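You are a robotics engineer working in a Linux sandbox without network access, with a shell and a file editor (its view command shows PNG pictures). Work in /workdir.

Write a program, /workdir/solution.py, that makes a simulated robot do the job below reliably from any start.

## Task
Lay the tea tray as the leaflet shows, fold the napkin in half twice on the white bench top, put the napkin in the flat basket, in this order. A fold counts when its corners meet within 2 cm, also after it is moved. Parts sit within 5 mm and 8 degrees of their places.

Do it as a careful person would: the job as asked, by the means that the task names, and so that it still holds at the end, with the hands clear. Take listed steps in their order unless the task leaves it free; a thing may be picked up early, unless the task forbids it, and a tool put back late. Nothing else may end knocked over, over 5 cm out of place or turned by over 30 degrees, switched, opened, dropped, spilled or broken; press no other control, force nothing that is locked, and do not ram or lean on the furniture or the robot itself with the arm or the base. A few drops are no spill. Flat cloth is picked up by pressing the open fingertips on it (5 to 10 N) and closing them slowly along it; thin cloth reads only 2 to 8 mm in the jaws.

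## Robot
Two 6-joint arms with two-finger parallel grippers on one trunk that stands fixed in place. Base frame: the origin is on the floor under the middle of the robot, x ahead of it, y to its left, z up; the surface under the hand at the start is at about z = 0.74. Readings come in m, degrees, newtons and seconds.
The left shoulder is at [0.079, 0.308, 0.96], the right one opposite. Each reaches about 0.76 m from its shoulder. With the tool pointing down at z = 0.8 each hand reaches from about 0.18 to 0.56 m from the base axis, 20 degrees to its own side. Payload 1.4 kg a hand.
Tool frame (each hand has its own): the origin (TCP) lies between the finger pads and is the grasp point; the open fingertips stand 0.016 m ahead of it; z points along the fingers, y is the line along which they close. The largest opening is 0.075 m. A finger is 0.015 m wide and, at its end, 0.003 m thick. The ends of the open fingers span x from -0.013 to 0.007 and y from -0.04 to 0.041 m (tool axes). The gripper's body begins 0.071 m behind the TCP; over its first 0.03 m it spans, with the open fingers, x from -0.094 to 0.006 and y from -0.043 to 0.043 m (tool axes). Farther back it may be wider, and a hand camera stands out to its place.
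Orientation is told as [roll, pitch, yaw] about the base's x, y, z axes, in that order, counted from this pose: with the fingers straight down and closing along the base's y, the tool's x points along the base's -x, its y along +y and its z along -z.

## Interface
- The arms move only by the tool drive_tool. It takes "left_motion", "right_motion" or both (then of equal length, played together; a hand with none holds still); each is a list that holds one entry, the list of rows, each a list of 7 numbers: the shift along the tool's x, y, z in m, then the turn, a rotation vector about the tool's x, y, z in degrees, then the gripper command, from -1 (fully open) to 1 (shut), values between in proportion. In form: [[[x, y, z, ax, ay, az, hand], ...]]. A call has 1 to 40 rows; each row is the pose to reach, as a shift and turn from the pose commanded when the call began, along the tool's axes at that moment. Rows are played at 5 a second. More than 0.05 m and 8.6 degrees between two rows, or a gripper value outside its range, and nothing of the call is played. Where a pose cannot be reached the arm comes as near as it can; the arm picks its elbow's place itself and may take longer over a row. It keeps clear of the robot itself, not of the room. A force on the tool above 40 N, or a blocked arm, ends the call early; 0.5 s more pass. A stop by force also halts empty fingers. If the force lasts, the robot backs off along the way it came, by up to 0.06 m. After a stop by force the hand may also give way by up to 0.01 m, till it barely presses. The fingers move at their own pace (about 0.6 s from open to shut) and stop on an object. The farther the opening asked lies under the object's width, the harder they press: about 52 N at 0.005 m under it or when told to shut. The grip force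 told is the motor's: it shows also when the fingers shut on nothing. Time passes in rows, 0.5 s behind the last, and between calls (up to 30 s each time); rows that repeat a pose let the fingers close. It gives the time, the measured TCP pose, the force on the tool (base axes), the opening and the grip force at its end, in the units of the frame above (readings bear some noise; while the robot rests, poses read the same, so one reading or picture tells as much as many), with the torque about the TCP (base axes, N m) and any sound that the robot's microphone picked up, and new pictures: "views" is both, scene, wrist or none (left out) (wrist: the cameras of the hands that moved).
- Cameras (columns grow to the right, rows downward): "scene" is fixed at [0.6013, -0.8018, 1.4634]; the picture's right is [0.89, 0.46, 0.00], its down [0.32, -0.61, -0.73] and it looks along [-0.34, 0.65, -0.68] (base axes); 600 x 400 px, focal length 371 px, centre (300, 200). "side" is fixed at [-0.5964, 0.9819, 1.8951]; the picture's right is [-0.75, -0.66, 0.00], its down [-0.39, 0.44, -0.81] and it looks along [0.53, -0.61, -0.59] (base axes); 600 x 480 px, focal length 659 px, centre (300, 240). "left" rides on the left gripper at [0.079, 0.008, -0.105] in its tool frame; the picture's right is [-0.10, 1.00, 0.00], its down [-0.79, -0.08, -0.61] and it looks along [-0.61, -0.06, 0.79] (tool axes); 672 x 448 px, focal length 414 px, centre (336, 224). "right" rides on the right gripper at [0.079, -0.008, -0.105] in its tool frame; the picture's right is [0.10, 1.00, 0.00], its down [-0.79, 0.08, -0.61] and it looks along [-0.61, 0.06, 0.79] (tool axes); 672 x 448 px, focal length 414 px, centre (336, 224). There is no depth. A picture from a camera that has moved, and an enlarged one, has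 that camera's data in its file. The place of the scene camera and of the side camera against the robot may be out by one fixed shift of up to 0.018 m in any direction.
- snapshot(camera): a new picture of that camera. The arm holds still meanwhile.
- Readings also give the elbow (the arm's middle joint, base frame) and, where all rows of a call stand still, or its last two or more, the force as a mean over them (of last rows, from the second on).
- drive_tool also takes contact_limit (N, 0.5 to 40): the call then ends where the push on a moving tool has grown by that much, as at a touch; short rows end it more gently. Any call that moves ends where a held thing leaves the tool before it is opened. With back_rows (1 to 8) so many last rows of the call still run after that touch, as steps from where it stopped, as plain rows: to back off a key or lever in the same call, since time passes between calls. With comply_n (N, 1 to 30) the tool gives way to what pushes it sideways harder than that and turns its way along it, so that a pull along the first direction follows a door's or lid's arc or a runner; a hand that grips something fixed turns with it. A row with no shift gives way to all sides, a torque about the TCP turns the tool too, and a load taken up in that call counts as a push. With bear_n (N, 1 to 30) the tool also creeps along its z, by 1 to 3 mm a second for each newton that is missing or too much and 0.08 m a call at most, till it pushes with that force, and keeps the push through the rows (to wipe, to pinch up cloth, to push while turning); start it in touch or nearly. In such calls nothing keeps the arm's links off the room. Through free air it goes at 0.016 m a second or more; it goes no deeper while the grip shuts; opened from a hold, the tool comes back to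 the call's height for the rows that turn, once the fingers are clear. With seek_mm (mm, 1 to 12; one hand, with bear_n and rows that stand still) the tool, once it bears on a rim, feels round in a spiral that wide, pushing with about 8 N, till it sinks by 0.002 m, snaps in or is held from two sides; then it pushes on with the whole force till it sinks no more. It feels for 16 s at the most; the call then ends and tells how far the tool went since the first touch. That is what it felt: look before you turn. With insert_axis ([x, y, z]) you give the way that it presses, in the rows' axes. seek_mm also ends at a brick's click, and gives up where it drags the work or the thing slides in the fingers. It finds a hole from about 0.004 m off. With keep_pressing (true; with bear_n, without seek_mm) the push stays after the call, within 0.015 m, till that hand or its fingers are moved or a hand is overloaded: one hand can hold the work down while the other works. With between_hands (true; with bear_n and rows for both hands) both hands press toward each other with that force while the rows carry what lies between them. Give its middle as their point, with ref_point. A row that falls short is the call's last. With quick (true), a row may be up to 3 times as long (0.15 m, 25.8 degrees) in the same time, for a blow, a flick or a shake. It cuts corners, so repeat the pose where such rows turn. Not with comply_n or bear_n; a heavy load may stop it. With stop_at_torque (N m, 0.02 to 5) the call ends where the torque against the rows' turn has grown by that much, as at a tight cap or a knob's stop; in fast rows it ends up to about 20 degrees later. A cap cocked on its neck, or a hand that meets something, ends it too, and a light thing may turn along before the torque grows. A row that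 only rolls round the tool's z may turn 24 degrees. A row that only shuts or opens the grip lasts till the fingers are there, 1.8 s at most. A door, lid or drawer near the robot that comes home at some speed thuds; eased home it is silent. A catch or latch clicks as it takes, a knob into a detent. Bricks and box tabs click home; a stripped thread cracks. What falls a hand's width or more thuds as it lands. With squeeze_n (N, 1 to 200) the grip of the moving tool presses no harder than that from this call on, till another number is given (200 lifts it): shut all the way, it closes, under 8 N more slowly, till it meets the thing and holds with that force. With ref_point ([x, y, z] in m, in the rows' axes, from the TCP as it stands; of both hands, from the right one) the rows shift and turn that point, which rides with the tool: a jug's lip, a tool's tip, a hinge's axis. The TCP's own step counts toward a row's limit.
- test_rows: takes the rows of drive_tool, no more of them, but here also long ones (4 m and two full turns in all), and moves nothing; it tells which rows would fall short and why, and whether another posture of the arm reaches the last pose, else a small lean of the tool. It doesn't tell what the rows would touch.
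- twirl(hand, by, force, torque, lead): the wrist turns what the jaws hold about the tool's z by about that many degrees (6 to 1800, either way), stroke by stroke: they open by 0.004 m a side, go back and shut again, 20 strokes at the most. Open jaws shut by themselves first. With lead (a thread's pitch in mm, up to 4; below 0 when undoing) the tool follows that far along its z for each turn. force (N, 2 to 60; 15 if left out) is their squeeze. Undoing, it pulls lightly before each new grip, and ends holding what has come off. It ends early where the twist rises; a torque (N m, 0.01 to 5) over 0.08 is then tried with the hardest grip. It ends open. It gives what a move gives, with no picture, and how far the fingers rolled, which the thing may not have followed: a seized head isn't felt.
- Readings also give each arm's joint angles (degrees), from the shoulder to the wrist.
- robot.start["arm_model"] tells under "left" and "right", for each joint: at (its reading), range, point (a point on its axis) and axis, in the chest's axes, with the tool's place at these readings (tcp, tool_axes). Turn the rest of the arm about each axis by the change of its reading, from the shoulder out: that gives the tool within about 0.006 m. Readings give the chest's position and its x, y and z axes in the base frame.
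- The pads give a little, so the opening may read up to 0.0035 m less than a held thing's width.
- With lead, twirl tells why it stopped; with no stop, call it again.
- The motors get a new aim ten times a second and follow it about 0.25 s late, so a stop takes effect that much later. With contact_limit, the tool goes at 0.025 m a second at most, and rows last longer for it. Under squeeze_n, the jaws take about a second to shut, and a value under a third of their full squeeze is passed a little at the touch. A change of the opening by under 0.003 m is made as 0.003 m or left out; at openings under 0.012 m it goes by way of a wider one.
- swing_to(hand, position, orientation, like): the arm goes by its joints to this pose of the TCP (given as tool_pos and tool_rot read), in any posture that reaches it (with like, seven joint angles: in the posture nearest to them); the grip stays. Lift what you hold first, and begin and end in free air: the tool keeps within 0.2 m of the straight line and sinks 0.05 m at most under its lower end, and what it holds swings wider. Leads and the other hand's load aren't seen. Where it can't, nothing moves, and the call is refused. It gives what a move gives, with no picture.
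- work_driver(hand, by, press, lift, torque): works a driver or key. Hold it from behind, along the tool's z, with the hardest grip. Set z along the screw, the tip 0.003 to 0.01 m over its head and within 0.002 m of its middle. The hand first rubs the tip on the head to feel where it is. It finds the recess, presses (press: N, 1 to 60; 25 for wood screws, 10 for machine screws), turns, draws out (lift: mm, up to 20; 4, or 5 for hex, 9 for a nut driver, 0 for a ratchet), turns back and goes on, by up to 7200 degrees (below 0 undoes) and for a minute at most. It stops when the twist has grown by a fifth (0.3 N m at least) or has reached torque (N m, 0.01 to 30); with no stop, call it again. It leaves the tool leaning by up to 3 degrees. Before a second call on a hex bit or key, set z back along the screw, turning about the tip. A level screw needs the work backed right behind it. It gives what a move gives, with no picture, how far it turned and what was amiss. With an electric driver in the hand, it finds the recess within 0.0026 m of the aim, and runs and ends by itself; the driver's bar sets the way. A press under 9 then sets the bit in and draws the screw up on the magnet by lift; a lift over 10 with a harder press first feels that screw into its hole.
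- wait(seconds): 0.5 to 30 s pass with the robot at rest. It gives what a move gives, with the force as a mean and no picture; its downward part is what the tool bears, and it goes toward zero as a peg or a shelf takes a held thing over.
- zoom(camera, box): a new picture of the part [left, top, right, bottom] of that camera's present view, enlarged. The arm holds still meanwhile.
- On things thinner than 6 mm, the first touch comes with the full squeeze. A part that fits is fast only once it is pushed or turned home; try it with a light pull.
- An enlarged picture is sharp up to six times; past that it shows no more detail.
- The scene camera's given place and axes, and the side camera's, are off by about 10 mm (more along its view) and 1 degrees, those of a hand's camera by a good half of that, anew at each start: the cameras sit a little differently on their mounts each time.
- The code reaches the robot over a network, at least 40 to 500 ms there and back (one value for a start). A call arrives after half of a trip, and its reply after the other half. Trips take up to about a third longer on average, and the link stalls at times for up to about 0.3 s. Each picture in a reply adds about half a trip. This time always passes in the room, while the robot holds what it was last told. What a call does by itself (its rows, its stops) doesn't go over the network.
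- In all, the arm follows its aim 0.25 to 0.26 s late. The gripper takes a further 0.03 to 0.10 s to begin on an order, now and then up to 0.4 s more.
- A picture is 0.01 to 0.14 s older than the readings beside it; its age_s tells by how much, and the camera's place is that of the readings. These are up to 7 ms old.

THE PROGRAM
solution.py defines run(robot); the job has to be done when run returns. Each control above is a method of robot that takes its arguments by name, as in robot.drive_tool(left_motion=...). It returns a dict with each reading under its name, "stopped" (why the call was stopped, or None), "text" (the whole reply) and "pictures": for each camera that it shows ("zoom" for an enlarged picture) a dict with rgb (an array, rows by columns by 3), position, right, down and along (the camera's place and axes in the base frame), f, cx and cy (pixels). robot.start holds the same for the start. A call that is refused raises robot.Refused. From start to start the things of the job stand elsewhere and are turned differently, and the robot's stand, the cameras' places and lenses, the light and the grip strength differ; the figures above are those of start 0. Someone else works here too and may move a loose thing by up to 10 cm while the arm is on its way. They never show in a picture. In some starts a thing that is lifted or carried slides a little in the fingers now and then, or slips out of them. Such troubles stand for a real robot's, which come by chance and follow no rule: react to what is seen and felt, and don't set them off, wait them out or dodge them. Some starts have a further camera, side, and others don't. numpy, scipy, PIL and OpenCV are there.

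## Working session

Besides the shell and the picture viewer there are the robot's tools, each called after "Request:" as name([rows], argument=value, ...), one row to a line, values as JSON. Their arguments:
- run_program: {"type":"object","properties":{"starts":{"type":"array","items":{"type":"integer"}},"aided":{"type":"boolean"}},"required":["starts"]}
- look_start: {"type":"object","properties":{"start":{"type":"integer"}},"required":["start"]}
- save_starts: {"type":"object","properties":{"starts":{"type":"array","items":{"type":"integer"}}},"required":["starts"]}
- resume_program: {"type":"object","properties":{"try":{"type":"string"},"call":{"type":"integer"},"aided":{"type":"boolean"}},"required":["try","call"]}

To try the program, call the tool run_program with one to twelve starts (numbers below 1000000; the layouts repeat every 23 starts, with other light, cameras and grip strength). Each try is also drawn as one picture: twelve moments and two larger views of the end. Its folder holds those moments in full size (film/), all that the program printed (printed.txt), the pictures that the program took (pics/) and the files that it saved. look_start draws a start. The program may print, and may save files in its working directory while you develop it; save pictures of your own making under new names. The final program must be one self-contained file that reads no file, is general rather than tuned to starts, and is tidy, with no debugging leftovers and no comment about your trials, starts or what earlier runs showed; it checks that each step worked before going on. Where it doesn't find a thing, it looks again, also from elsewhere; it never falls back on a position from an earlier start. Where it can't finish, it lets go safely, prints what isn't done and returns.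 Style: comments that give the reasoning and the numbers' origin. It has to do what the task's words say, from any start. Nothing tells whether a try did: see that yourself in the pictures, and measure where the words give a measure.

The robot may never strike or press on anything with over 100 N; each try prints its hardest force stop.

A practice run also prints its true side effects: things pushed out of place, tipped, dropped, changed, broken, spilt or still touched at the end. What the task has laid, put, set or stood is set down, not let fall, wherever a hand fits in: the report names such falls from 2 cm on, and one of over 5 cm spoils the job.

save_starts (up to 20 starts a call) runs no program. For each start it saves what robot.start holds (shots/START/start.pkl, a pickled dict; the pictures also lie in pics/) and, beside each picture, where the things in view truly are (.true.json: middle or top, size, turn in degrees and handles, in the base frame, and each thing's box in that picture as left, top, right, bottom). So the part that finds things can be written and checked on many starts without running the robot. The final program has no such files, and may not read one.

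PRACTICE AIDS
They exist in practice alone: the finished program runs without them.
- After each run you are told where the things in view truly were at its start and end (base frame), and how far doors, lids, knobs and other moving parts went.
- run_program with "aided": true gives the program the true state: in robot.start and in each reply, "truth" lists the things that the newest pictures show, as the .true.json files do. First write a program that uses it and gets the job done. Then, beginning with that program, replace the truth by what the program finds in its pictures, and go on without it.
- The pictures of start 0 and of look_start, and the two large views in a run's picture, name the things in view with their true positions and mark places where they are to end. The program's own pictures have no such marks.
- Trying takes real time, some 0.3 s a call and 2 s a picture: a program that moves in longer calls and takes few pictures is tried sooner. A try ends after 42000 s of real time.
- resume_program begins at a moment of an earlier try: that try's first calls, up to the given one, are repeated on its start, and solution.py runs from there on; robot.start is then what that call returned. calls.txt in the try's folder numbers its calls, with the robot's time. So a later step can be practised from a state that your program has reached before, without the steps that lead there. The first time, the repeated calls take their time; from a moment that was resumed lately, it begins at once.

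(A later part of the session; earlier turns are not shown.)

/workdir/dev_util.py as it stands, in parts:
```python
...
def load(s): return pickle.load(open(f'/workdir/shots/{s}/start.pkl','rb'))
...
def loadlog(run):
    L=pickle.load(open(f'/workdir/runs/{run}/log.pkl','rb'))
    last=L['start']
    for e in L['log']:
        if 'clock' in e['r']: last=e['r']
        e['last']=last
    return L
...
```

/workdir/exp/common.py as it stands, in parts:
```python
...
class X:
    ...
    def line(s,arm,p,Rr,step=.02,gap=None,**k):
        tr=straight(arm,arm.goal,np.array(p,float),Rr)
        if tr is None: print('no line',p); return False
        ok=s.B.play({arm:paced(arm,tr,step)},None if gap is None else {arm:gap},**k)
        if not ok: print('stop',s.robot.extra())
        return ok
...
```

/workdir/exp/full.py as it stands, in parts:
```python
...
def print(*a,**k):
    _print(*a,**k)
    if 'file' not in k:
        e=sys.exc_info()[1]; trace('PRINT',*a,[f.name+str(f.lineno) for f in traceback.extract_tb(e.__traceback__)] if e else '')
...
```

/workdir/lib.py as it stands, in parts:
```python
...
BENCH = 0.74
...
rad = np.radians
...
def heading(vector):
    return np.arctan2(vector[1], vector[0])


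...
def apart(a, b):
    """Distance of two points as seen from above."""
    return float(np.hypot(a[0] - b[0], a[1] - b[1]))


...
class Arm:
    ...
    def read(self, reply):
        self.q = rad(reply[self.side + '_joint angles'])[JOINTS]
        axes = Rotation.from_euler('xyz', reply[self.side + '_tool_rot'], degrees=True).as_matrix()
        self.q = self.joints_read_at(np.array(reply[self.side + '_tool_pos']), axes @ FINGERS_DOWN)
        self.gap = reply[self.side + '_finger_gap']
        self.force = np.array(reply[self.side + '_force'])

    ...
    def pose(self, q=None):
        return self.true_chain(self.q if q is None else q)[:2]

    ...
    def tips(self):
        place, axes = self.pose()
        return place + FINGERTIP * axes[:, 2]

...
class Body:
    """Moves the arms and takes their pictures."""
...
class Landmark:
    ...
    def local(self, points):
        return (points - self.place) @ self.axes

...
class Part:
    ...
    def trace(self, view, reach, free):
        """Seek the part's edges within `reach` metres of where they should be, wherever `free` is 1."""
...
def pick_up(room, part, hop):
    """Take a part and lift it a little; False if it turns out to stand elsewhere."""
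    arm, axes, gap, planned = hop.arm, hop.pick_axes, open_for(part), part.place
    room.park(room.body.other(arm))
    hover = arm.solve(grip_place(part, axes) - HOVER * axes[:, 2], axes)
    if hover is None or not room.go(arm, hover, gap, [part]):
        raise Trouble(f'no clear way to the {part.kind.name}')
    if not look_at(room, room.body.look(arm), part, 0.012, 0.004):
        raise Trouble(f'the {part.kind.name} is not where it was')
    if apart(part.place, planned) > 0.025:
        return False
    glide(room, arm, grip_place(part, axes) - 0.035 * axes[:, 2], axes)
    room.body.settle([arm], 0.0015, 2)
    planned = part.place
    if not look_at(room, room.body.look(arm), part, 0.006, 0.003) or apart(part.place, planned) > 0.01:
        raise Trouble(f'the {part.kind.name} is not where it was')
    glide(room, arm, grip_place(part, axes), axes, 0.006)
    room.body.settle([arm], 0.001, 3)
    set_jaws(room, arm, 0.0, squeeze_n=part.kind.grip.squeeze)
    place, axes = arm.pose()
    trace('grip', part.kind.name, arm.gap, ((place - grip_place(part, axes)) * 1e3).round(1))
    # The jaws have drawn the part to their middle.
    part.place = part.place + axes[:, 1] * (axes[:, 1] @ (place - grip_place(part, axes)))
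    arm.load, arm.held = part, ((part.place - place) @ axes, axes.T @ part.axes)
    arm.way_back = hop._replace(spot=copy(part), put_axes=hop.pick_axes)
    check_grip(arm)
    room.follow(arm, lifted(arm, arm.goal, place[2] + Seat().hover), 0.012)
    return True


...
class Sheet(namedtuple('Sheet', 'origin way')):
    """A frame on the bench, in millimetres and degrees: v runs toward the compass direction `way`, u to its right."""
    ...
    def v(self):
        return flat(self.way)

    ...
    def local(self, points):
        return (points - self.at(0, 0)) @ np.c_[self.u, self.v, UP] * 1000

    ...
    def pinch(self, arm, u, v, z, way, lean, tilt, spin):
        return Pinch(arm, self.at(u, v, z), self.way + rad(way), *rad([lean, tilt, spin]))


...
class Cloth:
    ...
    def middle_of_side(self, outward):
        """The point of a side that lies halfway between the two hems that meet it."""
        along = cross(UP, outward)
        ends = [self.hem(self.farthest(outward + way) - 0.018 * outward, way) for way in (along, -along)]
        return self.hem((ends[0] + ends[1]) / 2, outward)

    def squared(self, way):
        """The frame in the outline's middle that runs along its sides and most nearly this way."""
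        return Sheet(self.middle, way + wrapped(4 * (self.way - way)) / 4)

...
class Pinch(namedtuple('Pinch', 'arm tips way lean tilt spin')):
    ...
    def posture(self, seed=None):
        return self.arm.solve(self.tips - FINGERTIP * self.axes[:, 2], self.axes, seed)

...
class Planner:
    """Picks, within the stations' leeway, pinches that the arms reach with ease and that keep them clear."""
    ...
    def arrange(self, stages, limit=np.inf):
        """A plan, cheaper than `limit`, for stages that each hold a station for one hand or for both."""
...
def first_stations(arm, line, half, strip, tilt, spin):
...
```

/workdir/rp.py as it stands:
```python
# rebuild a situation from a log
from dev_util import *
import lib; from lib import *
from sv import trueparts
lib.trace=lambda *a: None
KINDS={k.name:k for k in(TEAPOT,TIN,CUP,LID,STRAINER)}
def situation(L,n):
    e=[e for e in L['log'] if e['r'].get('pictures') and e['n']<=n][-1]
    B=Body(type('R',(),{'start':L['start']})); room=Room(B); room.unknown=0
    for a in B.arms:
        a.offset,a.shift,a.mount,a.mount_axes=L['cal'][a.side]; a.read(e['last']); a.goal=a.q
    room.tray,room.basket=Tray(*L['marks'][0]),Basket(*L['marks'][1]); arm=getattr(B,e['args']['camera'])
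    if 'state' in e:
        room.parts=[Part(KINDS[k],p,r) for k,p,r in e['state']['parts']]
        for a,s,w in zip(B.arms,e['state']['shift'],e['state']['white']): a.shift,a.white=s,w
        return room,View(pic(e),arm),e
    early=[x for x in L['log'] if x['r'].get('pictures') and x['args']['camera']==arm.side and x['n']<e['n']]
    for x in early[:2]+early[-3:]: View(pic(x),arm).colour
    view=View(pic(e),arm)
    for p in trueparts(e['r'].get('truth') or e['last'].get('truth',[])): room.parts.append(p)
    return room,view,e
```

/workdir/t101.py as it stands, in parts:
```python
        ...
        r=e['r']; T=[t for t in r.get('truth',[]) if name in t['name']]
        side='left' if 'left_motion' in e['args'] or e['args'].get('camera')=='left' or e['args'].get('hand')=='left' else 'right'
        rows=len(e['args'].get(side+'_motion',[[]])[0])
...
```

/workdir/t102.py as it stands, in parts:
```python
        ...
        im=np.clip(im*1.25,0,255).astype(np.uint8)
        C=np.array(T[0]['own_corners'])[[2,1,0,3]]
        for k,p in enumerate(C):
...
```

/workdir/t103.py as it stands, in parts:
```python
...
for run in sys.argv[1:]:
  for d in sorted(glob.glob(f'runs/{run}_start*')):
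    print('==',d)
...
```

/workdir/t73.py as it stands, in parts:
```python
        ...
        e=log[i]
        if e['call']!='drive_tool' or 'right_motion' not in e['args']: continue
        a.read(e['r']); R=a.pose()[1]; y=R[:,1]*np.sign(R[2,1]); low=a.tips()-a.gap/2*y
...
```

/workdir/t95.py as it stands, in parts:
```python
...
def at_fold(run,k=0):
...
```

```bash
cd /workdir; cat > t104.py <<'E'
import glob,sys,re
from rp import *
out=[]
for run in sys.argv[1:]:
  for d in sorted(glob.glob(f'runs/{run}_start*')):
    try: L=loadlog(d[5:])
    except Exception: continue
    log=L['log']
    idx=[i for i,e in enumerate(log) if e['args'].get('squeeze_n')==30 and 'left_motion' in e['args'] and 'right_motion' in e['args']]
    if not idx or 'cal' not in L: continue
    i=idx[0]; j=next(k for k in range(i,len(log)) if log[k]['args'].get('squeeze_n')==200)
    B=Body(type('R',(),{'start':L['start']}))
    for a in B.arms: a.offset,a.shift,a.mount,a.mount_axes=L['cal'][a.side]
    st=[e for e in log[:j+6] if 'state' in e]
    if st:
        nxt=[e for e in log[j:] if 'state' in e]
        for a,s in zip(B.arms,nxt[0]['state']['shift']): a.shift=s
    def C(e):
        T=[t for t in e['r'].get('truth',[]) if t['name']=='napkin']; return np.array(T[0]['own_corners'])[[2,1,0,3]] if T else None
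    c0,c1=C(log[i-1]),C(log[j])
    if c0 is None or c1 is None: continue
    left,right=(c0[2]+c0[3])/2,(c0[0]+c0[1])/2; line=Sheet((left+right)/2,heading(right-left)+np.pi/2)
    D=line.local(c1)-line.local(c0)
    s=f"{d[5:].replace('_start','/'):8s} y={line.origin[1]:5.2f} x={line.origin[0]:4.2f}"
    for a,(far,near) in zip(B.arms,((3,2),(0,1))):
        a.read(log[i-1]['last']); t0=line.local(a.tips()); R=a.pose()[1]; f0=a.force.copy(); lean0=np.degrees(np.arcsin(R[:,2]@line.v)); tilt=np.degrees(np.arcsin(R[:,2]@line.u)); sp=np.sign(R[:,0]@line.u)
        a.read(log[j]['last']); t1=line.local(a.tips()); lean1=np.degrees(np.arcsin(a.pose()[1][:,2]@line.v))
        s+=f" | {a.side[0]} tilt{tilt:4.0f} s{sp:2.0f} at{t0[0]:5.0f},{t0[1]:3.0f} d{(t1-t0)[0]:3.0f},{(t1-t0)[1]:3.0f} ln{lean0:4.1f},{lean1:4.1f} F{f0[2]:3.0f} in far{-D[far,1]:3.0f} near{D[near,1]:3.0f} g{a.gap*1e3:3.1f}"+(' **' if abs(D[far,1]+D[near,1])>14 else '   ')
    print(s,j-i)
E
python3 t104.py 038 039 040 041 042 043 044
```

```text
038/100  y= 0.00 x=0.38 | l tilt  24 s-1 at -122,  1 d  1, -3 ln-0.1,-0.6 F 11 in far 25 near 23 g2.0    | r tilt  -0 s 1 at  118,  2 d  0, -1 ln-0.6,-0.7 F 11 in far 23 near 24 g2.0    1
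038/101  y=-0.15 x=0.38 | l tilt  33 s-1 at -117,  3 d  0, -1 ln-0.3,-0.4 F 11 in far 24 near 24 g1.8    | r tilt  -0 s 1 at  122,  2 d  1, -2 ln-0.4,-0.8 F 12 in far 23 near 24 g1.8    1
038/102  y= 0.00 x=0.38 | l tilt  16 s-1 at -117,  0 d  1, -1 ln-0.7,-0.8 F 10 in far 23 near 26 g1.8    | r tilt  -8 s 1 at  126, -1 d  0, -2 ln-0.3,-0.7 F 11 in far 21 near 26 g2.1    1
038/103  y= 0.00 x=0.38 | l tilt  16 s-1 at -122,  4 d  0, -3 ln-0.1,-0.8 F 11 in far 23 near 29 g2.0    | r tilt  -0 s 1 at  121,  0 d  1, -0 ln-0.5,-0.4 F 12 in far 23 near 24 g2.0    1
038/104  y=-0.11 x=0.37 | l tilt  33 s-1 at -118,  0 d  1,  2 ln 0.4, 0.7 F 10 in far 15 near 30 g3.2 ** | r tilt  -0 s 1 at  124, -2 d  1, -0 ln-0.3,-0.4 F 10 in far 27 near 21 g1.6    1
038/106  y=-0.05 x=0.36 | l tilt  32 s-1 at -113, -0 d  0,  2 ln 0.1, 0.4 F 10 in far 28 near 19 g1.7    | r tilt  -8 s 1 at  127, -2 d  0,  0 ln-0.7,-0.7 F 12 in far 24 near 22 g2.0    1
038/107  y= 0.05 x=0.48 | l tilt  16 s-1 at -112,  1 d -0,  1 ln-0.5,-0.4 F 12 in far 25 near 22 g4.0    | r tilt  -0 s 1 at  131,  1 d  2, -2 ln-0.1,-0.7 F 10 in far 23 near 24 g1.9    1
038/108  y=-0.05 x=0.38 | l tilt  32 s-1 at -119,  0 d  0, -3 ln-0.1,-0.5 F 12 in far 26 near 21 g2.2    | r tilt  -0 s 1 at  123, -3 d  1, -2 ln-0.1,-0.6 F 10 in far 23 near 24 g2.7    1
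038/109  y=-0.14 x=0.38 | l tilt  33 s-1 at -113,  1 d  0, -1 ln 0.1, 0.0 F 11 in far 27 near 19 g3.4    | r tilt  -0 s 1 at  125, -1 d  0, -1 ln-0.4,-0.5 F 12 in far 24 near 22 g1.9    1
038/111  y=-0.06 x=0.45 | l tilt  32 s-1 at -118,  1 d  0, -3 ln-0.1,-0.6 F 11 in far 26 near 22 g2.4    | r tilt  -0 s 1 at  125, -5 d  0,  1 ln-0.7,-0.4 F 10 in far 24 near 24 g1.9    1
038/21   y=-0.04 x=0.41 | l tilt  16 s-1 at -116,  0 d -0, -1 ln-0.3,-0.6 F 12 in far 26 near 23 g2.0    | r tilt  -0 s 1 at  126,  2 d  1, -2 ln-0.5,-1.0 F 11 in far 21 near 26 g1.8    1
039/100  y= 0.00 x=0.38 | l tilt  24 s-1 at -123, -3 d  1,  0 ln-0.4,-0.4 F 11 in far 25 near 26 g2.0    | r tilt  -0 s 1 at  120,  0 d -0,  0 ln-0.7,-0.7 F 11 in far 23 near 23 g2.0    1
039/101  y=-0.15 x=0.38 | l tilt  32 s-1 at -118,  2 d -0, -1 ln 0.1,-0.3 F 12 in far 25 near 21 g3.0    | r tilt  -0 s 1 at  122, -1 d  0, -2 ln-0.2,-0.7 F 11 in far 25 near 22 g2.1    1
039/102  y= 0.00 x=0.38 | l tilt  16 s-1 at -118, -0 d -0, -1 ln-0.6,-0.9 F 10 in far 23 near 26 g2.1    | r tilt  -8 s 1 at  128, -2 d  0, -1 ln-0.3,-0.5 F 11 in far 21 near 26 g2.1    1
039/103  y= 0.00 x=0.38 | l tilt  24 s-1 at -123,  5 d  0, -4 ln 0.3,-0.7 F 11 in far 24 near 28 g2.0    | r tilt  -0 s 1 at  120,  1 d -0,  1 ln-0.7,-0.6 F 12 in far 21 near 26 g2.0    1
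039/104  y=-0.11 x=0.36 | l tilt  33 s-1 at -117,  1 d  2,  2 ln 0.0, 0.2 F 11 in far 15 near 31 g2.2 ** | r tilt  -1 s 1 at  122, -1 d  1, -1 ln 0.1,-0.1 F 10 in far 25 near 21 g1.8    1
039/106  y=-0.05 x=0.36 | l tilt  33 s-1 at -111,  3 d  0, -1 ln 0.2,-0.1 F 10 in far 28 near 48 g5.0 ** | r tilt  -8 s 1 at  126,  2 d  1, -2 ln 0.1,-0.3 F 11 in far 24 near 25 g2.3    1
039/107  y= 0.05 x=0.48 | l tilt  16 s-1 at -110,  2 d -1,  1 ln-0.5,-0.3 F 10 in far 25 near 25 g1.8    | r tilt  -1 s 1 at  130,  0 d  0, -1 ln-0.5,-0.6 F 12 in far 22 near 25 g1.9    1
039/108  y=-0.05 x=0.38 | l tilt  32 s-1 at -119, -1 d  0, -3 ln-0.4,-1.0 F 10 in far 26 near 21 g2.0    | r tilt  -0 s 1 at  123, -4 d  1, -2 ln-0.3,-0.6 F 11 in far 23 near 24 g2.3    1
039/109  y=-0.14 x=0.38 | l tilt  33 s-1 at -110, -2 d -0, -1 ln-0.2,-0.4 F 11 in far 31 near 19 g1.9    | r tilt  -1 s 1 at  124, -2 d  0, -1 ln-0.4,-0.6 F 10 in far 25 near 22 g1.9    1
039/111  y=-0.06 x=0.45 | l tilt  32 s-1 at -118,  3 d -0, -3 ln 0.3,-0.3 F 11 in far 26 near 25 g1.9    | r tilt   0 s 1 at  124, -2 d  1, -1 ln-0.5,-0.4 F 11 in far 23 near 23 g1.9    1
039/112  y=-0.14 x=0.45 | l tilt  33 s-1 at -114, -1 d  1, -1 ln-0.1,-0.1 F 12 in far 25 near 22 g1.9    | r tilt   0 s 1 at  125, -2 d  0, -1 ln-0.4,-0.7 F 12 in far 25 near 21 g1.9    1
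039/21   y=-0.04 x=0.41 | l tilt  24 s-1 at -117,  3 d  0, -2 ln-0.1,-0.4 F 11 in far 25 near 24 g1.8    | r tilt   0 s 1 at  126,  2 d  1, -1 ln-0.5,-0.8 F 10 in far 20 near 27 g1.8    1
040/100  y= 0.00 x=0.38 | l tilt  24 s-1 at -121,  2 d -0, -3 ln 0.3,-0.6 F 10 in far 24 near 23 g2.0    | r tilt  -0 s 1 at  121,  1 d  0, -1 ln-0.5,-0.7 F 10 in far 24 near 23 g1.8    1
040/101  y=-0.15 x=0.38 | l tilt  32 s-1 at -119, -0 d  1, -1 ln-0.3,-0.6 F 10 in far 25 near 21 g2.1    | r tilt  -0 s 1 at  122, -0 d  1, -2 ln-0.3,-0.6 F 11 in far 24 near 23 g2.1    1
040/102  y= 0.00 x=0.38 | l tilt  16 s-1 at -117, -0 d  0, -0 ln-0.8,-0.8 F 10 in far 23 near 26 g1.8    | r tilt  -8 s 1 at  126, -2 d  0, -2 ln-0.2,-0.6 F 11 in far 21 near 26 g2.1    1
040/103  y= 0.00 x=0.38 | l tilt  24 s-1 at -122,  3 d  1, -1 ln-0.0,-0.2 F 10 in far 21 near 30 g2.0    | r tilt  -0 s 1 at  121,  3 d  0, -0 ln-0.4,-0.5 F 11 in far 21 near 25 g2.0    1
040/104  y=-0.11 x=0.37 | l tilt  33 s-1 at -117,  2 d  1,  5 ln 0.1, 1.0 F 10 in far 12 near 34 g2.0 ** | r tilt  -0 s 1 at  123, -2 d  1, -0 ln-0.4,-0.4 F 12 in far 26 near 20 g1.8    1
040/106  y=-0.05 x=0.36 | l tilt  32 s-1 at -111, -1 d -1,  1 ln 0.2, 0.5 F 11 in far 29 near 18 g1.7    | r tilt  -9 s 1 at  125,  1 d  1, -1 ln-0.5,-0.8 F 12 in far 22 near 24 g1.7    1
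040/107  y= 0.05 x=0.48 | l tilt  16 s-1 at -112,  5 d  0, -2 ln 0.0,-0.3 F 11 in far 24 near 23 g3.1    | r tilt  -0 s 1 at  131,  1 d  1, -2 ln-0.1,-0.7 F 10 in far 23 near 25 g1.9    1
040/108  y=-0.05 x=0.38 | l tilt  32 s-1 at -117, -0 d -0, -2 ln-0.4,-0.8 F 10 in far 27 near 20 g4.1    | r tilt  -0 s 1 at  123, -3 d  1, -2 ln-0.2,-0.7 F 10 in far 23 near 25 g1.9    1
040/109  y=-0.14 x=0.38 | l tilt  32 s-1 at -111,  1 d -0, -3 ln 0.1,-0.3 F 11 in far 29 near 20 g2.2    | r tilt  -0 s 1 at  125, -2 d  1,  0 ln-0.7,-0.5 F 11 in far 24 near 23 g2.2    1
040/111  y=-0.06 x=0.45 | l tilt  32 s-1 at -116,  1 d -1, -4 ln 0.2,-0.6 F 10 in far 27 near 22 g1.9    | r tilt  -0 s 1 at  123, -2 d  0, -1 ln-0.5,-0.6 F 10 in far 23 near 24 g1.9    1
040/112  y=-0.14 x=0.45 | l tilt  32 s-1 at -116,  0 d -0, -1 ln 0.4, 0.0 F 12 in far 27 near 22 g1.9    | r tilt  -0 s 1 at  125, -2 d  0, -1 ln-0.4,-0.6 F 10 in far 25 near 21 g2.1    1
040/21   y=-0.04 x=0.41 | l tilt  24 s-1 at -117,  2 d  1, -3 ln 0.1,-0.5 F 10 in far 27 near 22 g2.2    | r tilt  -0 s 1 at  126,  2 d  1, -2 ln-0.4,-0.8 F 10 in far 20 near 27 g1.8    1
042/207  y=-0.15 x=0.38 | l tilt  32 s-1 at -113,  0 d  0, -1 ln 0.4, 0.1 F 12 in far 27 near 20 g1.6    | r tilt  -0 s 1 at  125, -1 d  1, -1 ln-0.4,-0.7 F 12 in far 24 near 23 g1.6    2
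042/209  y= 0.05 x=0.45 | l tilt   8 s-1 at -112, -3 d  0,  1 ln-0.6,-0.3 F 11 in far 29 near 23 g1.8    | r tilt -16 s 1 at  136, -1 d -0,  1 ln-0.2, 0.1 F 11 in far 25 near 22 g2.0    1
042/210  y=-0.05 x=0.38 | l tilt  16 s-1 at -117, -3 d -0,  0 ln-0.3,-0.2 F 11 in far 27 near 22 g1.9    | r tilt  -0 s 1 at  122, -5 d  1, -3 ln 0.0,-0.6 F 12 in far 23 near 25 g1.9    1
042/211  y=-0.08 x=0.32 | l tilt  16 s-1 at -119,  1 d -0, -1 ln-0.6,-0.8 F 10 in far 22 near 27 g1.9    | r tilt  -1 s 1 at  121, -3 d  0, -1 ln-0.5,-0.8 F 12 in far 19 near 27 g1.9    1
042/212  y=-0.05 x=0.42 | l tilt  16 s-1 at -118,  2 d  0, -1 ln-0.3,-0.6 F 10 in far 25 near 25 g1.9    | r tilt  -0 s 1 at  123, -2 d  0, -1 ln-0.4,-0.7 F 12 in far 24 near 23 g1.9    1
042/225  y=-0.16 x=0.41 | l tilt   8 s-1 at -115,  1 d -1,  0 ln-0.6,-0.5 F 11 in far 24 near 26 g2.0    | r tilt  -0 s 1 at  124,  3 d -0, -1 ln-0.2,-0.2 F 12 in far 25 near 23 g1.8    2
043/100  y= 0.00 x=0.38 | l tilt  24 s-1 at -126,  2 d  0, -4 ln 0.4,-0.6 F 11 in far 26 near 26 g2.0    | r tilt  -8 s 1 at  114,  2 d -2,  1 ln-0.5,-0.5 F 10 in far 37 near 22 g2.0 ** 1
043/101  y=-0.15 x=0.38 | l tilt  32 s-1 at -121,  3 d  1,  2 ln-0.3,-0.1 F 12 in far 16 near 31 g1.8 ** | r tilt  -0 s 1 at  117, -2 d  1, -0 ln-0.4,-0.6 F 10 in far 25 near 21 g1.8    1
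043/102  y= 0.00 x=0.38 | l tilt  16 s-1 at -122,  2 d -0, -1 ln-0.7,-0.9 F 10 in far 21 near 29 g1.8    | r tilt  -0 s 1 at  124, -2 d  1, -1 ln-0.4,-0.6 F 11 in far 21 near 25 g1.8    1
043/103  y= 0.00 x=0.38 | l tilt  24 s-1 at -129,  2 d -0, -2 ln 0.1,-0.5 F 11 in far 23 near 28 g2.0    | r tilt  -0 s 1 at  114,  2 d  0, -1 ln-0.5,-0.6 F 10 in far 22 near 24 g2.0    1
043/104  y=-0.11 x=0.36 | l tilt  33 s-1 at -121,  3 d -0, -4 ln 0.0,-1.0 F 10 in far 22 near 24 g1.8    | r tilt  -0 s 1 at  118, -1 d  1, -1 ln-0.0,-0.3 F 10 in far 26 near 20 g1.8    2
043/106  y=-0.05 x=0.36 | l tilt  33 s-1 at -117,  2 d -0, -1 ln 0.3, 0.1 F 10 in far 29 near 20 g1.7    | r tilt  -0 s 1 at  122,  1 d  1, -1 ln-0.3,-0.5 F 12 in far 23 near 23 g1.7    3
043/107  y= 0.05 x=0.48 | l tilt  16 s-1 at -116,  1 d -0, -0 ln-0.4,-0.4 F 11 in far 25 near 23 g1.8    | r tilt   0 s 1 at  128,  1 d  0, -2 ln-0.4,-0.6 F 10 in far 21 near 26 g2.0    2
043/108  y=-0.05 x=0.38 | l tilt   8 s-1 at -123,  1 d -1, -2 ln-0.4,-0.8 F 12 in far 24 near 27 g1.9    | r tilt  -0 s 1 at  119, -4 d  0, -1 ln-0.2,-0.5 F 11 in far 24 near 23 g1.8    1
043/109  y=-0.14 x=0.38 | l tilt  33 s-1 at -116,  0 d -0, -1 ln-0.3,-0.7 F 11 in far 27 near 20 g1.9    | r tilt  -0 s 1 at  119, -3 d  1,  0 ln-0.5,-0.5 F 12 in far 25 near 21 g1.9    2
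043/111  y=-0.06 x=0.45 | l tilt  32 s-1 at -122,  1 d  1,  6 ln-0.1, 0.9 F 12 in far 14 near 37 g1.9 ** | r tilt  -0 s 1 at  118, -3 d  1, -1 ln-0.3,-0.5 F 11 in far 25 near 21 g1.9    2
043/112  y=-0.14 x=0.45 | l tilt  33 s-1 at -119, -1 d -1, -1 ln 0.1,-0.1 F 10 in far 25 near 21 g2.1    | r tilt  -0 s 1 at  119,  1 d  1, -2 ln-0.1,-0.7 F 10 in far 23 near 22 g1.9    2
043/21   y=-0.04 x=0.41 | l tilt  16 s-1 at -122,  1 d  1, -1 ln-0.3,-0.7 F 10 in far 25 near 26 g2.0    | r tilt   0 s 1 at  121,  1 d  1, -2 ln-0.5,-0.7 F 11 in far 21 near 25 g1.8    1
044/230  y=-0.15 x=0.38 | l tilt  32 s-1 at -118,  0 d  1, -2 ln 0.4, 0.1 F 12 in far 31 near 44 g2.1    | r tilt  -1 s 1 at  125, -1 d  1, -3 ln 0.2,-0.6 F 12 in far 24 near 22 g2.0    1
044/232  y= 0.05 x=0.45 | l tilt   8 s-1 at -123, -3 d -1,  1 ln-0.3,-0.1 F 11 in far 28 near 19 g2.0    | r tilt -16 s 1 at  128, -1 d -0,  0 ln-0.1,-0.2 F 10 in far 23 near 24 g2.0    1
044/235  y=-0.05 x=0.42 | l tilt   8 s-1 at -124,  2 d -0, -1 ln-0.1,-0.5 F 12 in far 31 near 21 g1.9    | r tilt  -0 s 1 at  125, -4 d  0, -0 ln-0.5,-0.5 F 11 in far 25 near 21 g1.9    1
044/236  y= 0.10 x=0.36 | l tilt   8 s-1 at -127, -3 d  0,  2 ln-0.7,-0.3 F 11 in far 27 near 22 g1.8    | r tilt  -8 s 1 at  124, -1 d  0, -1 ln-0.3,-0.3 F 10 in far 22 near 24 g1.8    2
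044/239  y=-0.15 x=0.38 | l tilt   8 s-1 at -119,  2 d -1,  2 ln-0.4,-0.2 F 10 in far 29 near 20 g2.0    | r tilt  -1 s 1 at  129,  2 d -0, -2 ln-0.3,-0.6 F 10 in far 24 near 22 g2.0    2
044/242  y=-0.11 x=0.36 | l tilt  24 s-1 at -123,  0 d  2, -3 ln 0.1,-0.4 F 11 in far 16 near 44 g3.2 ** | r tilt  -1 s 1 at  123, -2 d  1, -2 ln-0.1,-0.7 F 11 in far 24 near 24 g1.6    1
044/248  y=-0.16 x=0.41 | l tilt  16 s-1 at -120,  1 d  1, -0 ln-0.1,-0.4 F 12 in far 30 near 52 g2.0 ** | r tilt  -0 s 1 at  126,  2 d  0, -1 ln-0.0,-0.4 F 11 in far 25 near 22 g2.0    1
044/250  y=-0.14 x=0.45 | l tilt  16 s-1 at -117,  0 d  1,  1 ln-0.5,-0.3 F 11 in far 27 near 20 g1.9    | r tilt  -0 s 1 at  128, -1 d  0, -3 ln-0.5,-0.7 F 11 in far 25 near 20 g2.0    3
044/251  y=-0.04 x=0.41 | l tilt   8 s-1 at -124,  0 d -0,  0 ln-0.4,-0.4 F 10 in far 25 near 24 g2.0    | r tilt  -0 s 1 at  125, -2 d  0, -2 ln-0.2,-0.4 F 11 in far 23 near 21 g2.0    1
```

```bash
cd /workdir; cat t95.py t96.py | cut -c1-250; python3 - <<'E'
from dev_util import *
s=load(0); print(s['arm_model']['left']['range'])
E
```

```text
from rp import *
import sys,time
lib.probe=lambda *a:None
def at_fold(run,k=0):
    L=loadlog(run); T=[l.split() for l in open(f'runs/{run}/trace.txt')]
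    t=[t for t in T if len(t)>1 and t[1]=='CLOTH'][k]; n=int(t[0])
    es=[e for e in L['log'][:n] if e['r'].get('pictures')][-(3 if k==0 else 2):]
    sits=[situation(L,e['n']) for e in es]; room=sits[-1][0]
    room.tray,room.basket=[c(*m) for c,m in zip((Tray,Basket),es[-1]['state']['marks'])]
    room.cloth=Cloth(room,[s[1] for s in sits],BENCH+(.001 if k==0 else .005))
    room.leaflet=Leaflet.search([situation(L,e['n'])[1] for e in L['log'][:60] if e['r'].get('pictures')])
    return room
if __name__=='__main__':
  for run in sys.argv[1:]:
    room=at_fold(run); cloth=room.cloth; square=cloth.squared(0.); planner=Planner(room)
    print(run,'tray',room.tray.place.round(3),round(np.degrees(room.tray.yaw)),'basket',room.basket.place.round(3),'leaflet',room.leaflet.__dict__)
    left, right = cloth.middle_of_side(-square.u), cloth.middle_of_side(square.u)
    line, half = Sheet((left + right) / 2, heading(right - left) + np.pi / 2), apart(left, right) * 500 - 30
    print(line.origin.round(3),half,[(p.kind.name,p.place[:2].round(2).tolist()) for p in room.parts])
    for x,y,w in((.30,.0,16),(.30,.04,8),(.34,0,16)):
      strip=Sheet(np.array([x,y,BENCH]),rad(w)); print('strip',x,y,w,'free',free_space(room,strip,(0,305),(0,235)).round(3),'pick',round(plan_near_pick(planner,strip,np.inf).cost,1))
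      for arm in room.body.arms:
        for tilt,side in product((0,16,32),(1,-1)):
            st=first_stations(arm,line,half,strip,tilt,90*side*arm.sign)
            print('  ',arm.side,tilt,side,[round(planner.arrange([[s]]).cost,1) for s in st])
from t95 import *
class Spy(Planner):
    def arrange(s,stages,limit=np.inf):
        if SPY: return [round(float(Planner.arrange(s,[st]).cost),1) for st in stages]
        return Planner.arrange(s,stages,limit)
SPY=True
for run in sys.argv[1:]:
    room=at_fold(run); planner=Spy(room); print(run)
    for w in (0,8,16,24):
      for x in (.26,.30,.34,.38):
        best=max(((free_space(room,Sheet(np.array([x,y,BENCH]),rad(w)),(0,305),(0,235)),y) for y in np.arange(-.1,.15,.005)))
        strip=Sheet(np.array([x,best[1],BENCH]),rad(w))
        print(w,x,'y %.3f free %.3f'%best[::-1],plan_pick(planner,strip))
[[-148.0, 173.0], [-88.0, 118.0], [0.0, 0.0], [2.0, 175.0], [-88.0, 88.0], [2.0, 178.0], [-118.0, 118.0]]
```

```bash
cd /workdir; cat > t105.py <<'E'
from t95 import *
for run,(x,y,w) in {'044_start230':(.3,-.012,16),'044_start242':(.3,-.01,24),'044_start248':(.34,-.034,16),'044_start250':(.3,0,16)}.items():
    room=at_fold(run); cloth=room.cloth; square=cloth.squared(0.); planner=Planner(room)
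    left, right = cloth.middle_of_side(-square.u), cloth.middle_of_side(square.u)
    line, half = Sheet((left + right) / 2, heading(right - left) + np.pi / 2), apart(left, right) * 500 - 26
    strip=Sheet(np.array([x,y,BENCH]),rad(w)); arm=room.body.left
    print(run,line.origin.round(3),'tray',room.tray.place.round(3))
    for tilt,side in product((0,8,16,32),(1,-1)):
        st=first_stations(arm,line,half,strip,tilt,90*side*arm.sign)
        print('  ',tilt,side,[round(float(planner.arrange([[s]]).cost),1) for s in st])
        if tilt==0:
            for s in (st[0],st[1],st[-3],st[-1]):
                q=s.pinch.posture(); print('        ',None if q is None else (np.degrees(q).round(),round(planner.gauges[arm](q,s.gap),3)))
E
python3 t105.py
```

```text
044_start230 [ 0.378 -0.152  0.74 ] tray [0.307 0.223 0.752]
   0 1 [0.0, 2.2, 7.4, 5.4, 5.1, 3.6, 0.0, 0.0, 0.0, 0.0]
         (array([ 48.,  65.,  56.,  62.,  90., -45.]), np.float64(0.08))
         None
         (array([ 58.,  50.,  81.,  42., 124., -22.]), np.float64(0.107))
         (array([ 66.,  55.,  85.,  37., 128., -13.]), np.float64(0.049))
   0 -1 [inf, inf, inf, inf, inf, inf, inf, inf, inf, inf]
         None
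         None
         None
         None
   8 1 [0.0, 1.8, 5.1, 3.8, 3.6, 1.8, 0.0, 0.0, 0.0, 0.0]
   8 -1 [inf, inf, inf, inf, inf, inf, inf, inf, inf, inf]
   16 1 [0.0, 0.0, 3.6, 3.1, 1.8, 0.0, 0.0, 0.0, 0.0, 0.0]
   16 -1 [inf, inf, inf, inf, inf, inf, inf, inf, inf, inf]
   32 1 [1.5, 0.0, 0.7, 0.0, 0.0, 0.0, 0.0, 0.0, 0.0, 1.0]
   32 -1 [inf, inf, inf, inf, inf, inf, inf, inf, inf, inf]
044_start242 [ 0.363 -0.11   0.74 ] tray [0.364 0.238 0.752]
   0 1 [0.0, 1.7, 5.4, 5.1, 4.2, 2.2, 0.0, 0.0, 0.0, 0.0]
         (array([ 47.,  53.,  79.,  49.,  90., -42.]), np.float64(0.059))
         (array([ 47.,  43.,  57.,  82.,  91., -42.]), np.float64(0.089))
         (array([ 58.,  51.,  77.,  48., 125., -12.]), np.float64(0.109))
         (array([ 65.,  58.,  78.,  45., 129.,  -2.]), np.float64(0.05))
   0 -1 [inf, inf, inf, inf, inf, inf, inf, inf, inf, inf]
         None
         None
         None
         None
   8 1 [0.0, 0.0, 3.6, 3.6, 2.2, 0.0, 0.0, 0.0, 0.0, 0.0]
   8 -1 [inf, inf, inf, inf, inf, inf, inf, inf, inf, inf]
   16 1 [0.0, 0.0, 1.8, 1.8, 0.8, 0.0, 0.0, 0.0, 0.0, 0.0]
   16 -1 [inf, inf, inf, inf, inf, inf, inf, inf, inf, inf]
   32 1 [inf, 0.0, 0.0, 0.0, 0.0, 0.0, 0.0, 0.0, 0.0, 0.0]
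   32 -1 [inf, inf, inf, inf, inf, inf, inf, inf, inf, inf]
044_start248 [ 0.413 -0.161  0.74 ] tray [0.352 0.151 0.752]
   0 1 [0.0, 1.8, inf, inf, 6.3, 4.0, 0.1, 0.0, 0.0, 0.0]
         (array([ 49.,  64.,  56.,  54.,  87., -42.]), np.float64(0.036))
         None
         (array([ 59.,  52.,  74.,  38., 121., -22.]), np.float64(0.084))
         (array([ 66.,  57.,  79.,  32., 125., -13.]), np.float64(0.049))
   0 -1 [inf, inf, inf, inf, inf, inf, inf, inf, inf, inf]
         None
         None
         None
         None
   8 1 [0.0, 0.9, 5.1, 5.1, 4.1, 2.0, 0.0, 0.0, 0.0, 0.0]
   8 -1 [inf, inf, inf, inf, inf, inf, inf, inf, inf, inf]
   16 1 [2.0, 0.0, 3.6, 3.6, 3.4, 0.4, 0.0, 0.0, 0.0, 0.7]
   16 -1 [inf, inf, inf, inf, inf, inf, inf, inf, inf, inf]
   32 1 [inf, 0.0, 1.8, 0.8, 0.0, 0.0, 0.0, 0.0, 2.6, inf]
   32 -1 [inf, inf, inf, inf, inf, inf, inf, inf, inf, inf]
044_start250 [ 0.452 -0.147  0.74 ] tray [0.319 0.146 0.752]
   0 1 [inf, 3.6, 5.4, 5.1, 4.8, 2.5, 0.0, 0.0, 0.0, 0.0]
         None
         None
         (array([ 57.,  46.,  86.,  39., 123., -22.]), np.float64(0.05))
         (array([ 65.,  52.,  90.,  33., 127., -13.]), np.float64(0.032))
   0 -1 [inf, inf, inf, inf, inf, inf, inf, inf, inf, inf]
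         None
         None
         None
         None
   8 1 [1.9, 3.0, 3.9, 3.6, 3.6, 1.6, 0.0, 0.0, 0.0, 0.0]
   8 -1 [inf, inf, inf, inf, inf, inf, inf, inf, inf, inf]
   16 1 [0.0, 1.8, 3.6, 2.0, 1.8, 0.0, 0.0, 0.0, 0.0, 1.7]
   16 -1 [inf, inf, inf, inf, inf, inf, inf, inf, inf, inf]
   32 1 [0.0, 0.0, 0.1, 0.0, 0.0, 0.0, 0.0, 0.0, 2.2, inf]
   32 -1 [inf, inf, inf, inf, inf, inf, inf, inf, inf, inf]
```

```bash
cd /workdir; cat > t106.py <<'E'
import glob,sys,re,numpy as np
from scipy.spatial.distance import cdist
R=[]
def P(l): return np.array([eval(x) for x in re.findall(r'\[-?\d+,-?\d+,-?\d+\]',l)])
for run in sys.argv[1:]:
  for d in sorted(glob.glob(f'runs/{run}_start*')):
    try: T=open(d+'/trace.txt').read().split('\n')
    except Exception: continue
    g={}
    for l in T:
        w=l.split()
        if len(w)>2 and w[1] in('strip','corner','hang','apex','lower','low','packet') and w[1] not in g and len(P(l))>=4: g[w[1]]=P(l)
    if 'packet' not in g or 'strip' not in g: continue
    s,p,h,lo=g['strip'],g['packet'][:4,:2],g['hang'],g['lower']
    b,t=p[0]-p[1],p[3]-p[2]; off=(p[2]+p[3]-p[0]-p[1])/2
    cen=p.copy().astype(float); cen[2:]-=off
    outl=p.copy().astype(float); outl[2:]-=[p[2:,0].min()-p[:2,0].min(),p[2:,1].max()-p[:2,1].max()]
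    f=lambda v:'%4d%4d'%tuple(v[:2])
    print(f"{d[5:].replace('_start','/'):8s} strip 1-2{f(s[0]-s[1])} 4-3{f(s[3]-s[2])} | cornererr{f(g['corner'][4]-g['corner'][2:4].mean(0))} hang43 v{(h[3]-h[2])[1]:4d} z{(h[3]-h[2])[2]:4d} mv{h[2:4,1].mean():4.0f} mz{h[2:4,2].mean():4.0f}| lowerr{f(lo[4]-lo[:2].mean(0))} | 1-2{f(b)} 4-3{f(t)} off{f(off)} max {cdist(p,p).max():3.0f} centred {cdist(cen,cen).max():3.0f} outl {cdist(outl,outl).max():3.0f}")
E
python3 t106.py 039 040 042 043 044
```

```text
039/21   strip 1-2   4   3 4-3   4  -4 | cornererr  -1  -2 hang43 v -11 z   0 mv 148 mz 310| lowerr   3  -1 | 1-2  47 -19 4-3  -9 -31 off   3   9 max  51 centred  51 outl  51
040/100  strip 1-2   4   2 4-3   4  -6 | cornererr  -2   2 hang43 v -11 z   3 mv 148 mz 312| lowerr   0  -5 | 1-2   3   2 4-3   8  -8 off  -2   2 max  11 centred  11 outl  11
040/101  strip 1-2   2   2 4-3   3  -5 | cornererr  -2   0 hang43 v -11 z   2 mv 146 mz 303| lowerr  -2   0 | 1-2   7  -1 4-3   9  -7 off   1   9 max  15 centred  11 outl  11
040/102  strip 1-2   3   3 4-3   4  -6 | cornererr  -2  -3 hang43 v -12 z   3 mv 152 mz 312| lowerr  -1  -4 | 1-2   6   1 4-3   4 -10 off  -4   9 max  17 centred  11 outl  11
040/103  strip 1-2   2   2 4-3   3  -6 | cornererr  -4  -2 hang43 v -12 z   0 mv 149 mz 313| lowerr   0  -2 | 1-2   5  -1 4-3   7  -7 off   3   5 max  10 centred  10 outl  10
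040/104  strip 1-2   2   3 4-3   4   1 | cornererr  -1  -3 hang43 v  -8 z   1 mv 153 mz 306| lowerr   1  -3 | 1-2   3  -2 4-3   9  -4 off  -5   8 max  16 centred  10 outl  10
040/106  strip 1-2   2   4 4-3   3  -7 | cornererr  -2   4 hang43 v -13 z   1 mv 144 mz 318| lowerr   5  -1 | 1-2   3   2 4-3   8  -6 off  -7  -2 max  13 centred  10 outl  10
040/107  strip 1-2   2   1 4-3   5  -9 | cornererr  -3  -3 hang43 v -14 z   2 mv 153 mz 309| lowerr  -1   1 | 1-2   9  -5 4-3   8 -11 off  -1   5 max  16 centred  14 outl  14
040/108  strip 1-2   3   3 4-3   4  -4 | cornererr   0  -3 hang43 v -11 z   4 mv 154 mz 307| lowerr   0  -2 | 1-2   6  -3 4-3   3 -12 off  -7   9 max  21 centred  12 outl  12
040/109  strip 1-2   1   2 4-3   3  -6 | cornererr  -2  -2 hang43 v -11 z   2 mv 150 mz 300| lowerr   5   1 | 1-2   3  -5 4-3   5  -8 off   7  12 max  19 centred   9 outl   9
040/111  strip 1-2   4   4 4-3   5  -4 | cornererr  -3  -1 hang43 v -12 z   2 mv 148 mz 308| lowerr   0  -3 | 1-2   7  -1 4-3   8  -7 off   0   3 max  11 centred  11 outl  11
040/112  strip 1-2   3   2 4-3   4  -7 | cornererr  -4   1 hang43 v -11 z   1 mv 146 mz 310| lowerr   4  -5 | 1-2   2  -2 4-3   8 -10 off   0   0 max  13 centred  13 outl  13
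040/21   strip 1-2   3   3 4-3   3  -7 | cornererr   1 -11 hang43 v -16 z   1 mv 149 mz 310| lowerr   2  -3 | 1-2   0   7 4-3   7 -11 off   7   9 max  18 centred  13 outl  13
042/207  strip 1-2   1   4 4-3   2  -8 | cornererr   0  -6 hang43 v -11 z   3 mv 156 mz 304| lowerr   1  -5 | 1-2   6   0 4-3   8 -10 off  -8   6 max  19 centred  13 outl  13
042/209  strip 1-2   2   1 4-3   3  -8 | cornererr  -3   2 hang43 v -10 z  -2 mv 147 mz 317| lowerr   1  -2 | 1-2   3  -1 4-3   6 -11 off  -7  -1 max  13 centred  13 outl  13
042/210  strip 1-2   4   1 4-3   4  -5 | cornererr  -2  -1 hang43 v -12 z   1 mv 149 mz 308| lowerr   0  -3 | 1-2   3   1 4-3   9  -7 off   1   7 max  11 centred  11 outl  11
042/211  strip 1-2  -1   4 4-3   1  -8 | cornererr  -3  -3 hang43 v -15 z   5 mv 152 mz 306| lowerr  -3  -6 | 1-2   8   2 4-3  10 -12 off  -2   6 max  16 centred  16 outl  16
042/212  strip 1-2   2   3 4-3   3  -6 | cornererr   0  -6 hang43 v  -7 z   7 mv 152 mz 298| lowerr   1  -2 | 1-2   0   3 4-3   4  -9 off   2   9 max  15 centred  10 outl  10
043/100  strip 1-2  11  -5 4-3  15  -3 | cornererr  -7   2 hang43 v -14 z  -6 mv 145 mz 308| lowerr   0  -6 | 1-2  -2   0 4-3  20  -4 off   8   2 max  20 centred  20 outl  20
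043/101  strip 1-2  -1   3 4-3   1  -5 | cornererr  -3  -5 hang43 v -10 z   4 mv 152 mz 302| lowerr   1  -1 | 1-2   4   1 4-3   3  -7 off   3   7 max  12 centred   8 outl   8
043/102  strip 1-2   4   3 4-3   5  -4 | cornererr  -1  -1 hang43 v -16 z   7 mv 150 mz 308| lowerr  -1  -4 | 1-2   5   1 4-3   5  -9 off  -5   3 max  12 centred  10 outl  10
043/103  strip 1-2   2   1 4-3   3  -6 | cornererr  -4   0 hang43 v -13 z   1 mv 146 mz 312| lowerr  -2  -2 | 1-2   8  -3 4-3  10  -7 off  -2   3 max  14 centred  12 outl  12
043/104  strip 1-2   2   2 4-3   3  -4 | cornererr  -2   0 hang43 v -10 z   1 mv 152 mz 310| lowerr   1  -4 | 1-2   4   0 4-3   7  -8 off  -3   0 max  11 centred  11 outl  11
043/106  strip 1-2   2   3 4-3   3  -6 | cornererr  -3   4 hang43 v -12 z  -1 mv 144 mz 316| lowerr   5  -2 | 1-2   2  -1 4-3   8  -9 off   0  -1 max  12 centred  12 outl  12
043/107  strip 1-2   1   6 4-3   2  -7 | cornererr  -3  -5 hang43 v -11 z   2 mv 156 mz 307| lowerr  -4  -2 | 1-2  16   3 4-3   9  -6 off  -5   4 max  19 centred  16 outl  16
043/108  strip 1-2   4   1 4-3   5  -3 | cornererr  -4  -2 hang43 v -11 z  -1 mv 152 mz 312| lowerr   2  -1 | 1-2   3  -2 4-3   8  -8 off   0   4 max  11 centred  11 outl  11
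043/109  strip 1-2   1   1 4-3   4  -5 | cornererr  -1  -2 hang43 v -12 z   3 mv 149 mz 300| lowerr   4   0 | 1-2   6  -2 4-3   9  -8 off   1   4 max  12 centred  12 outl  12
043/111  strip 1-2   1   2 4-3   3  -3 | cornererr  -3  -1 hang43 v -10 z   0 mv 148 mz 311| lowerr  -3  -4 | 1-2  10   1 4-3   7  -8 off  -7  -4 max  16 centred  11 outl  11
043/112  strip 1-2   2   0 4-3   5  -3 | cornererr  -4   1 hang43 v -11 z   1 mv 142 mz 314| lowerr   5  -4 | 1-2  -1  -3 4-3   7 -10 off   1  -4 max  12 centred  12 outl  12
043/21   strip 1-2   3   2 4-3   4  -5 | cornererr  -1   0 hang43 v -12 z  -1 mv 145 mz 310| lowerr   0  -3 | 1-2   5   0 4-3   8  -5 off   0   2 max   9 centred   9 outl   9
044/230  strip 1-2  16   3 4-3  17  11 | cornererr  -2   4 hang43 v   5 z -11 mv 154 mz 314| lowerr  -3   4 | 1-2  -9  12 4-3  23  12 off   1   2 max  26 centred  26 outl  26
044/232  strip 1-2   2   3 4-3   3  -7 | cornererr -11   2 hang43 v -18 z   8 mv 156 mz 304| lowerr  -4   8 | 1-2  -1  11 4-3   1 -15 off   7  13 max  27 centred  15 outl  15
044/235  strip 1-2   3   2 4-3   2 -11 | cornererr  -9   5 hang43 v -11 z   0 mv 148 mz 311| lowerr  -9   7 | 1-2  10   1 4-3  12  -7 off -10  -3 max  21 centred  14 outl  14
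044/236  strip 1-2   2   3 4-3   2  -8 | cornererr -11   4 hang43 v -14 z  -1 mv 150 mz 318| lowerr -10   5 | 1-2   9   0 4-3  10 -10 off  -2   4 max  15 centred  14 outl  14
044/239  strip 1-2   0   2 4-3   1 -12 | cornererr  -7   6 hang43 v  -9 z   5 mv 150 mz 298| lowerr  -1   7 | 1-2   1   1 4-3   3  -9 off   9   7 max  14 centred   9 outl   9
044/250  strip 1-2   1   2 4-3   4  -9 | cornererr  -4   1 hang43 v -13 z   4 mv 150 mz 302| lowerr   0   4 | 1-2   5  -2 4-3   7  -8 off  -1   8 max  15 centred  11 outl  11
```

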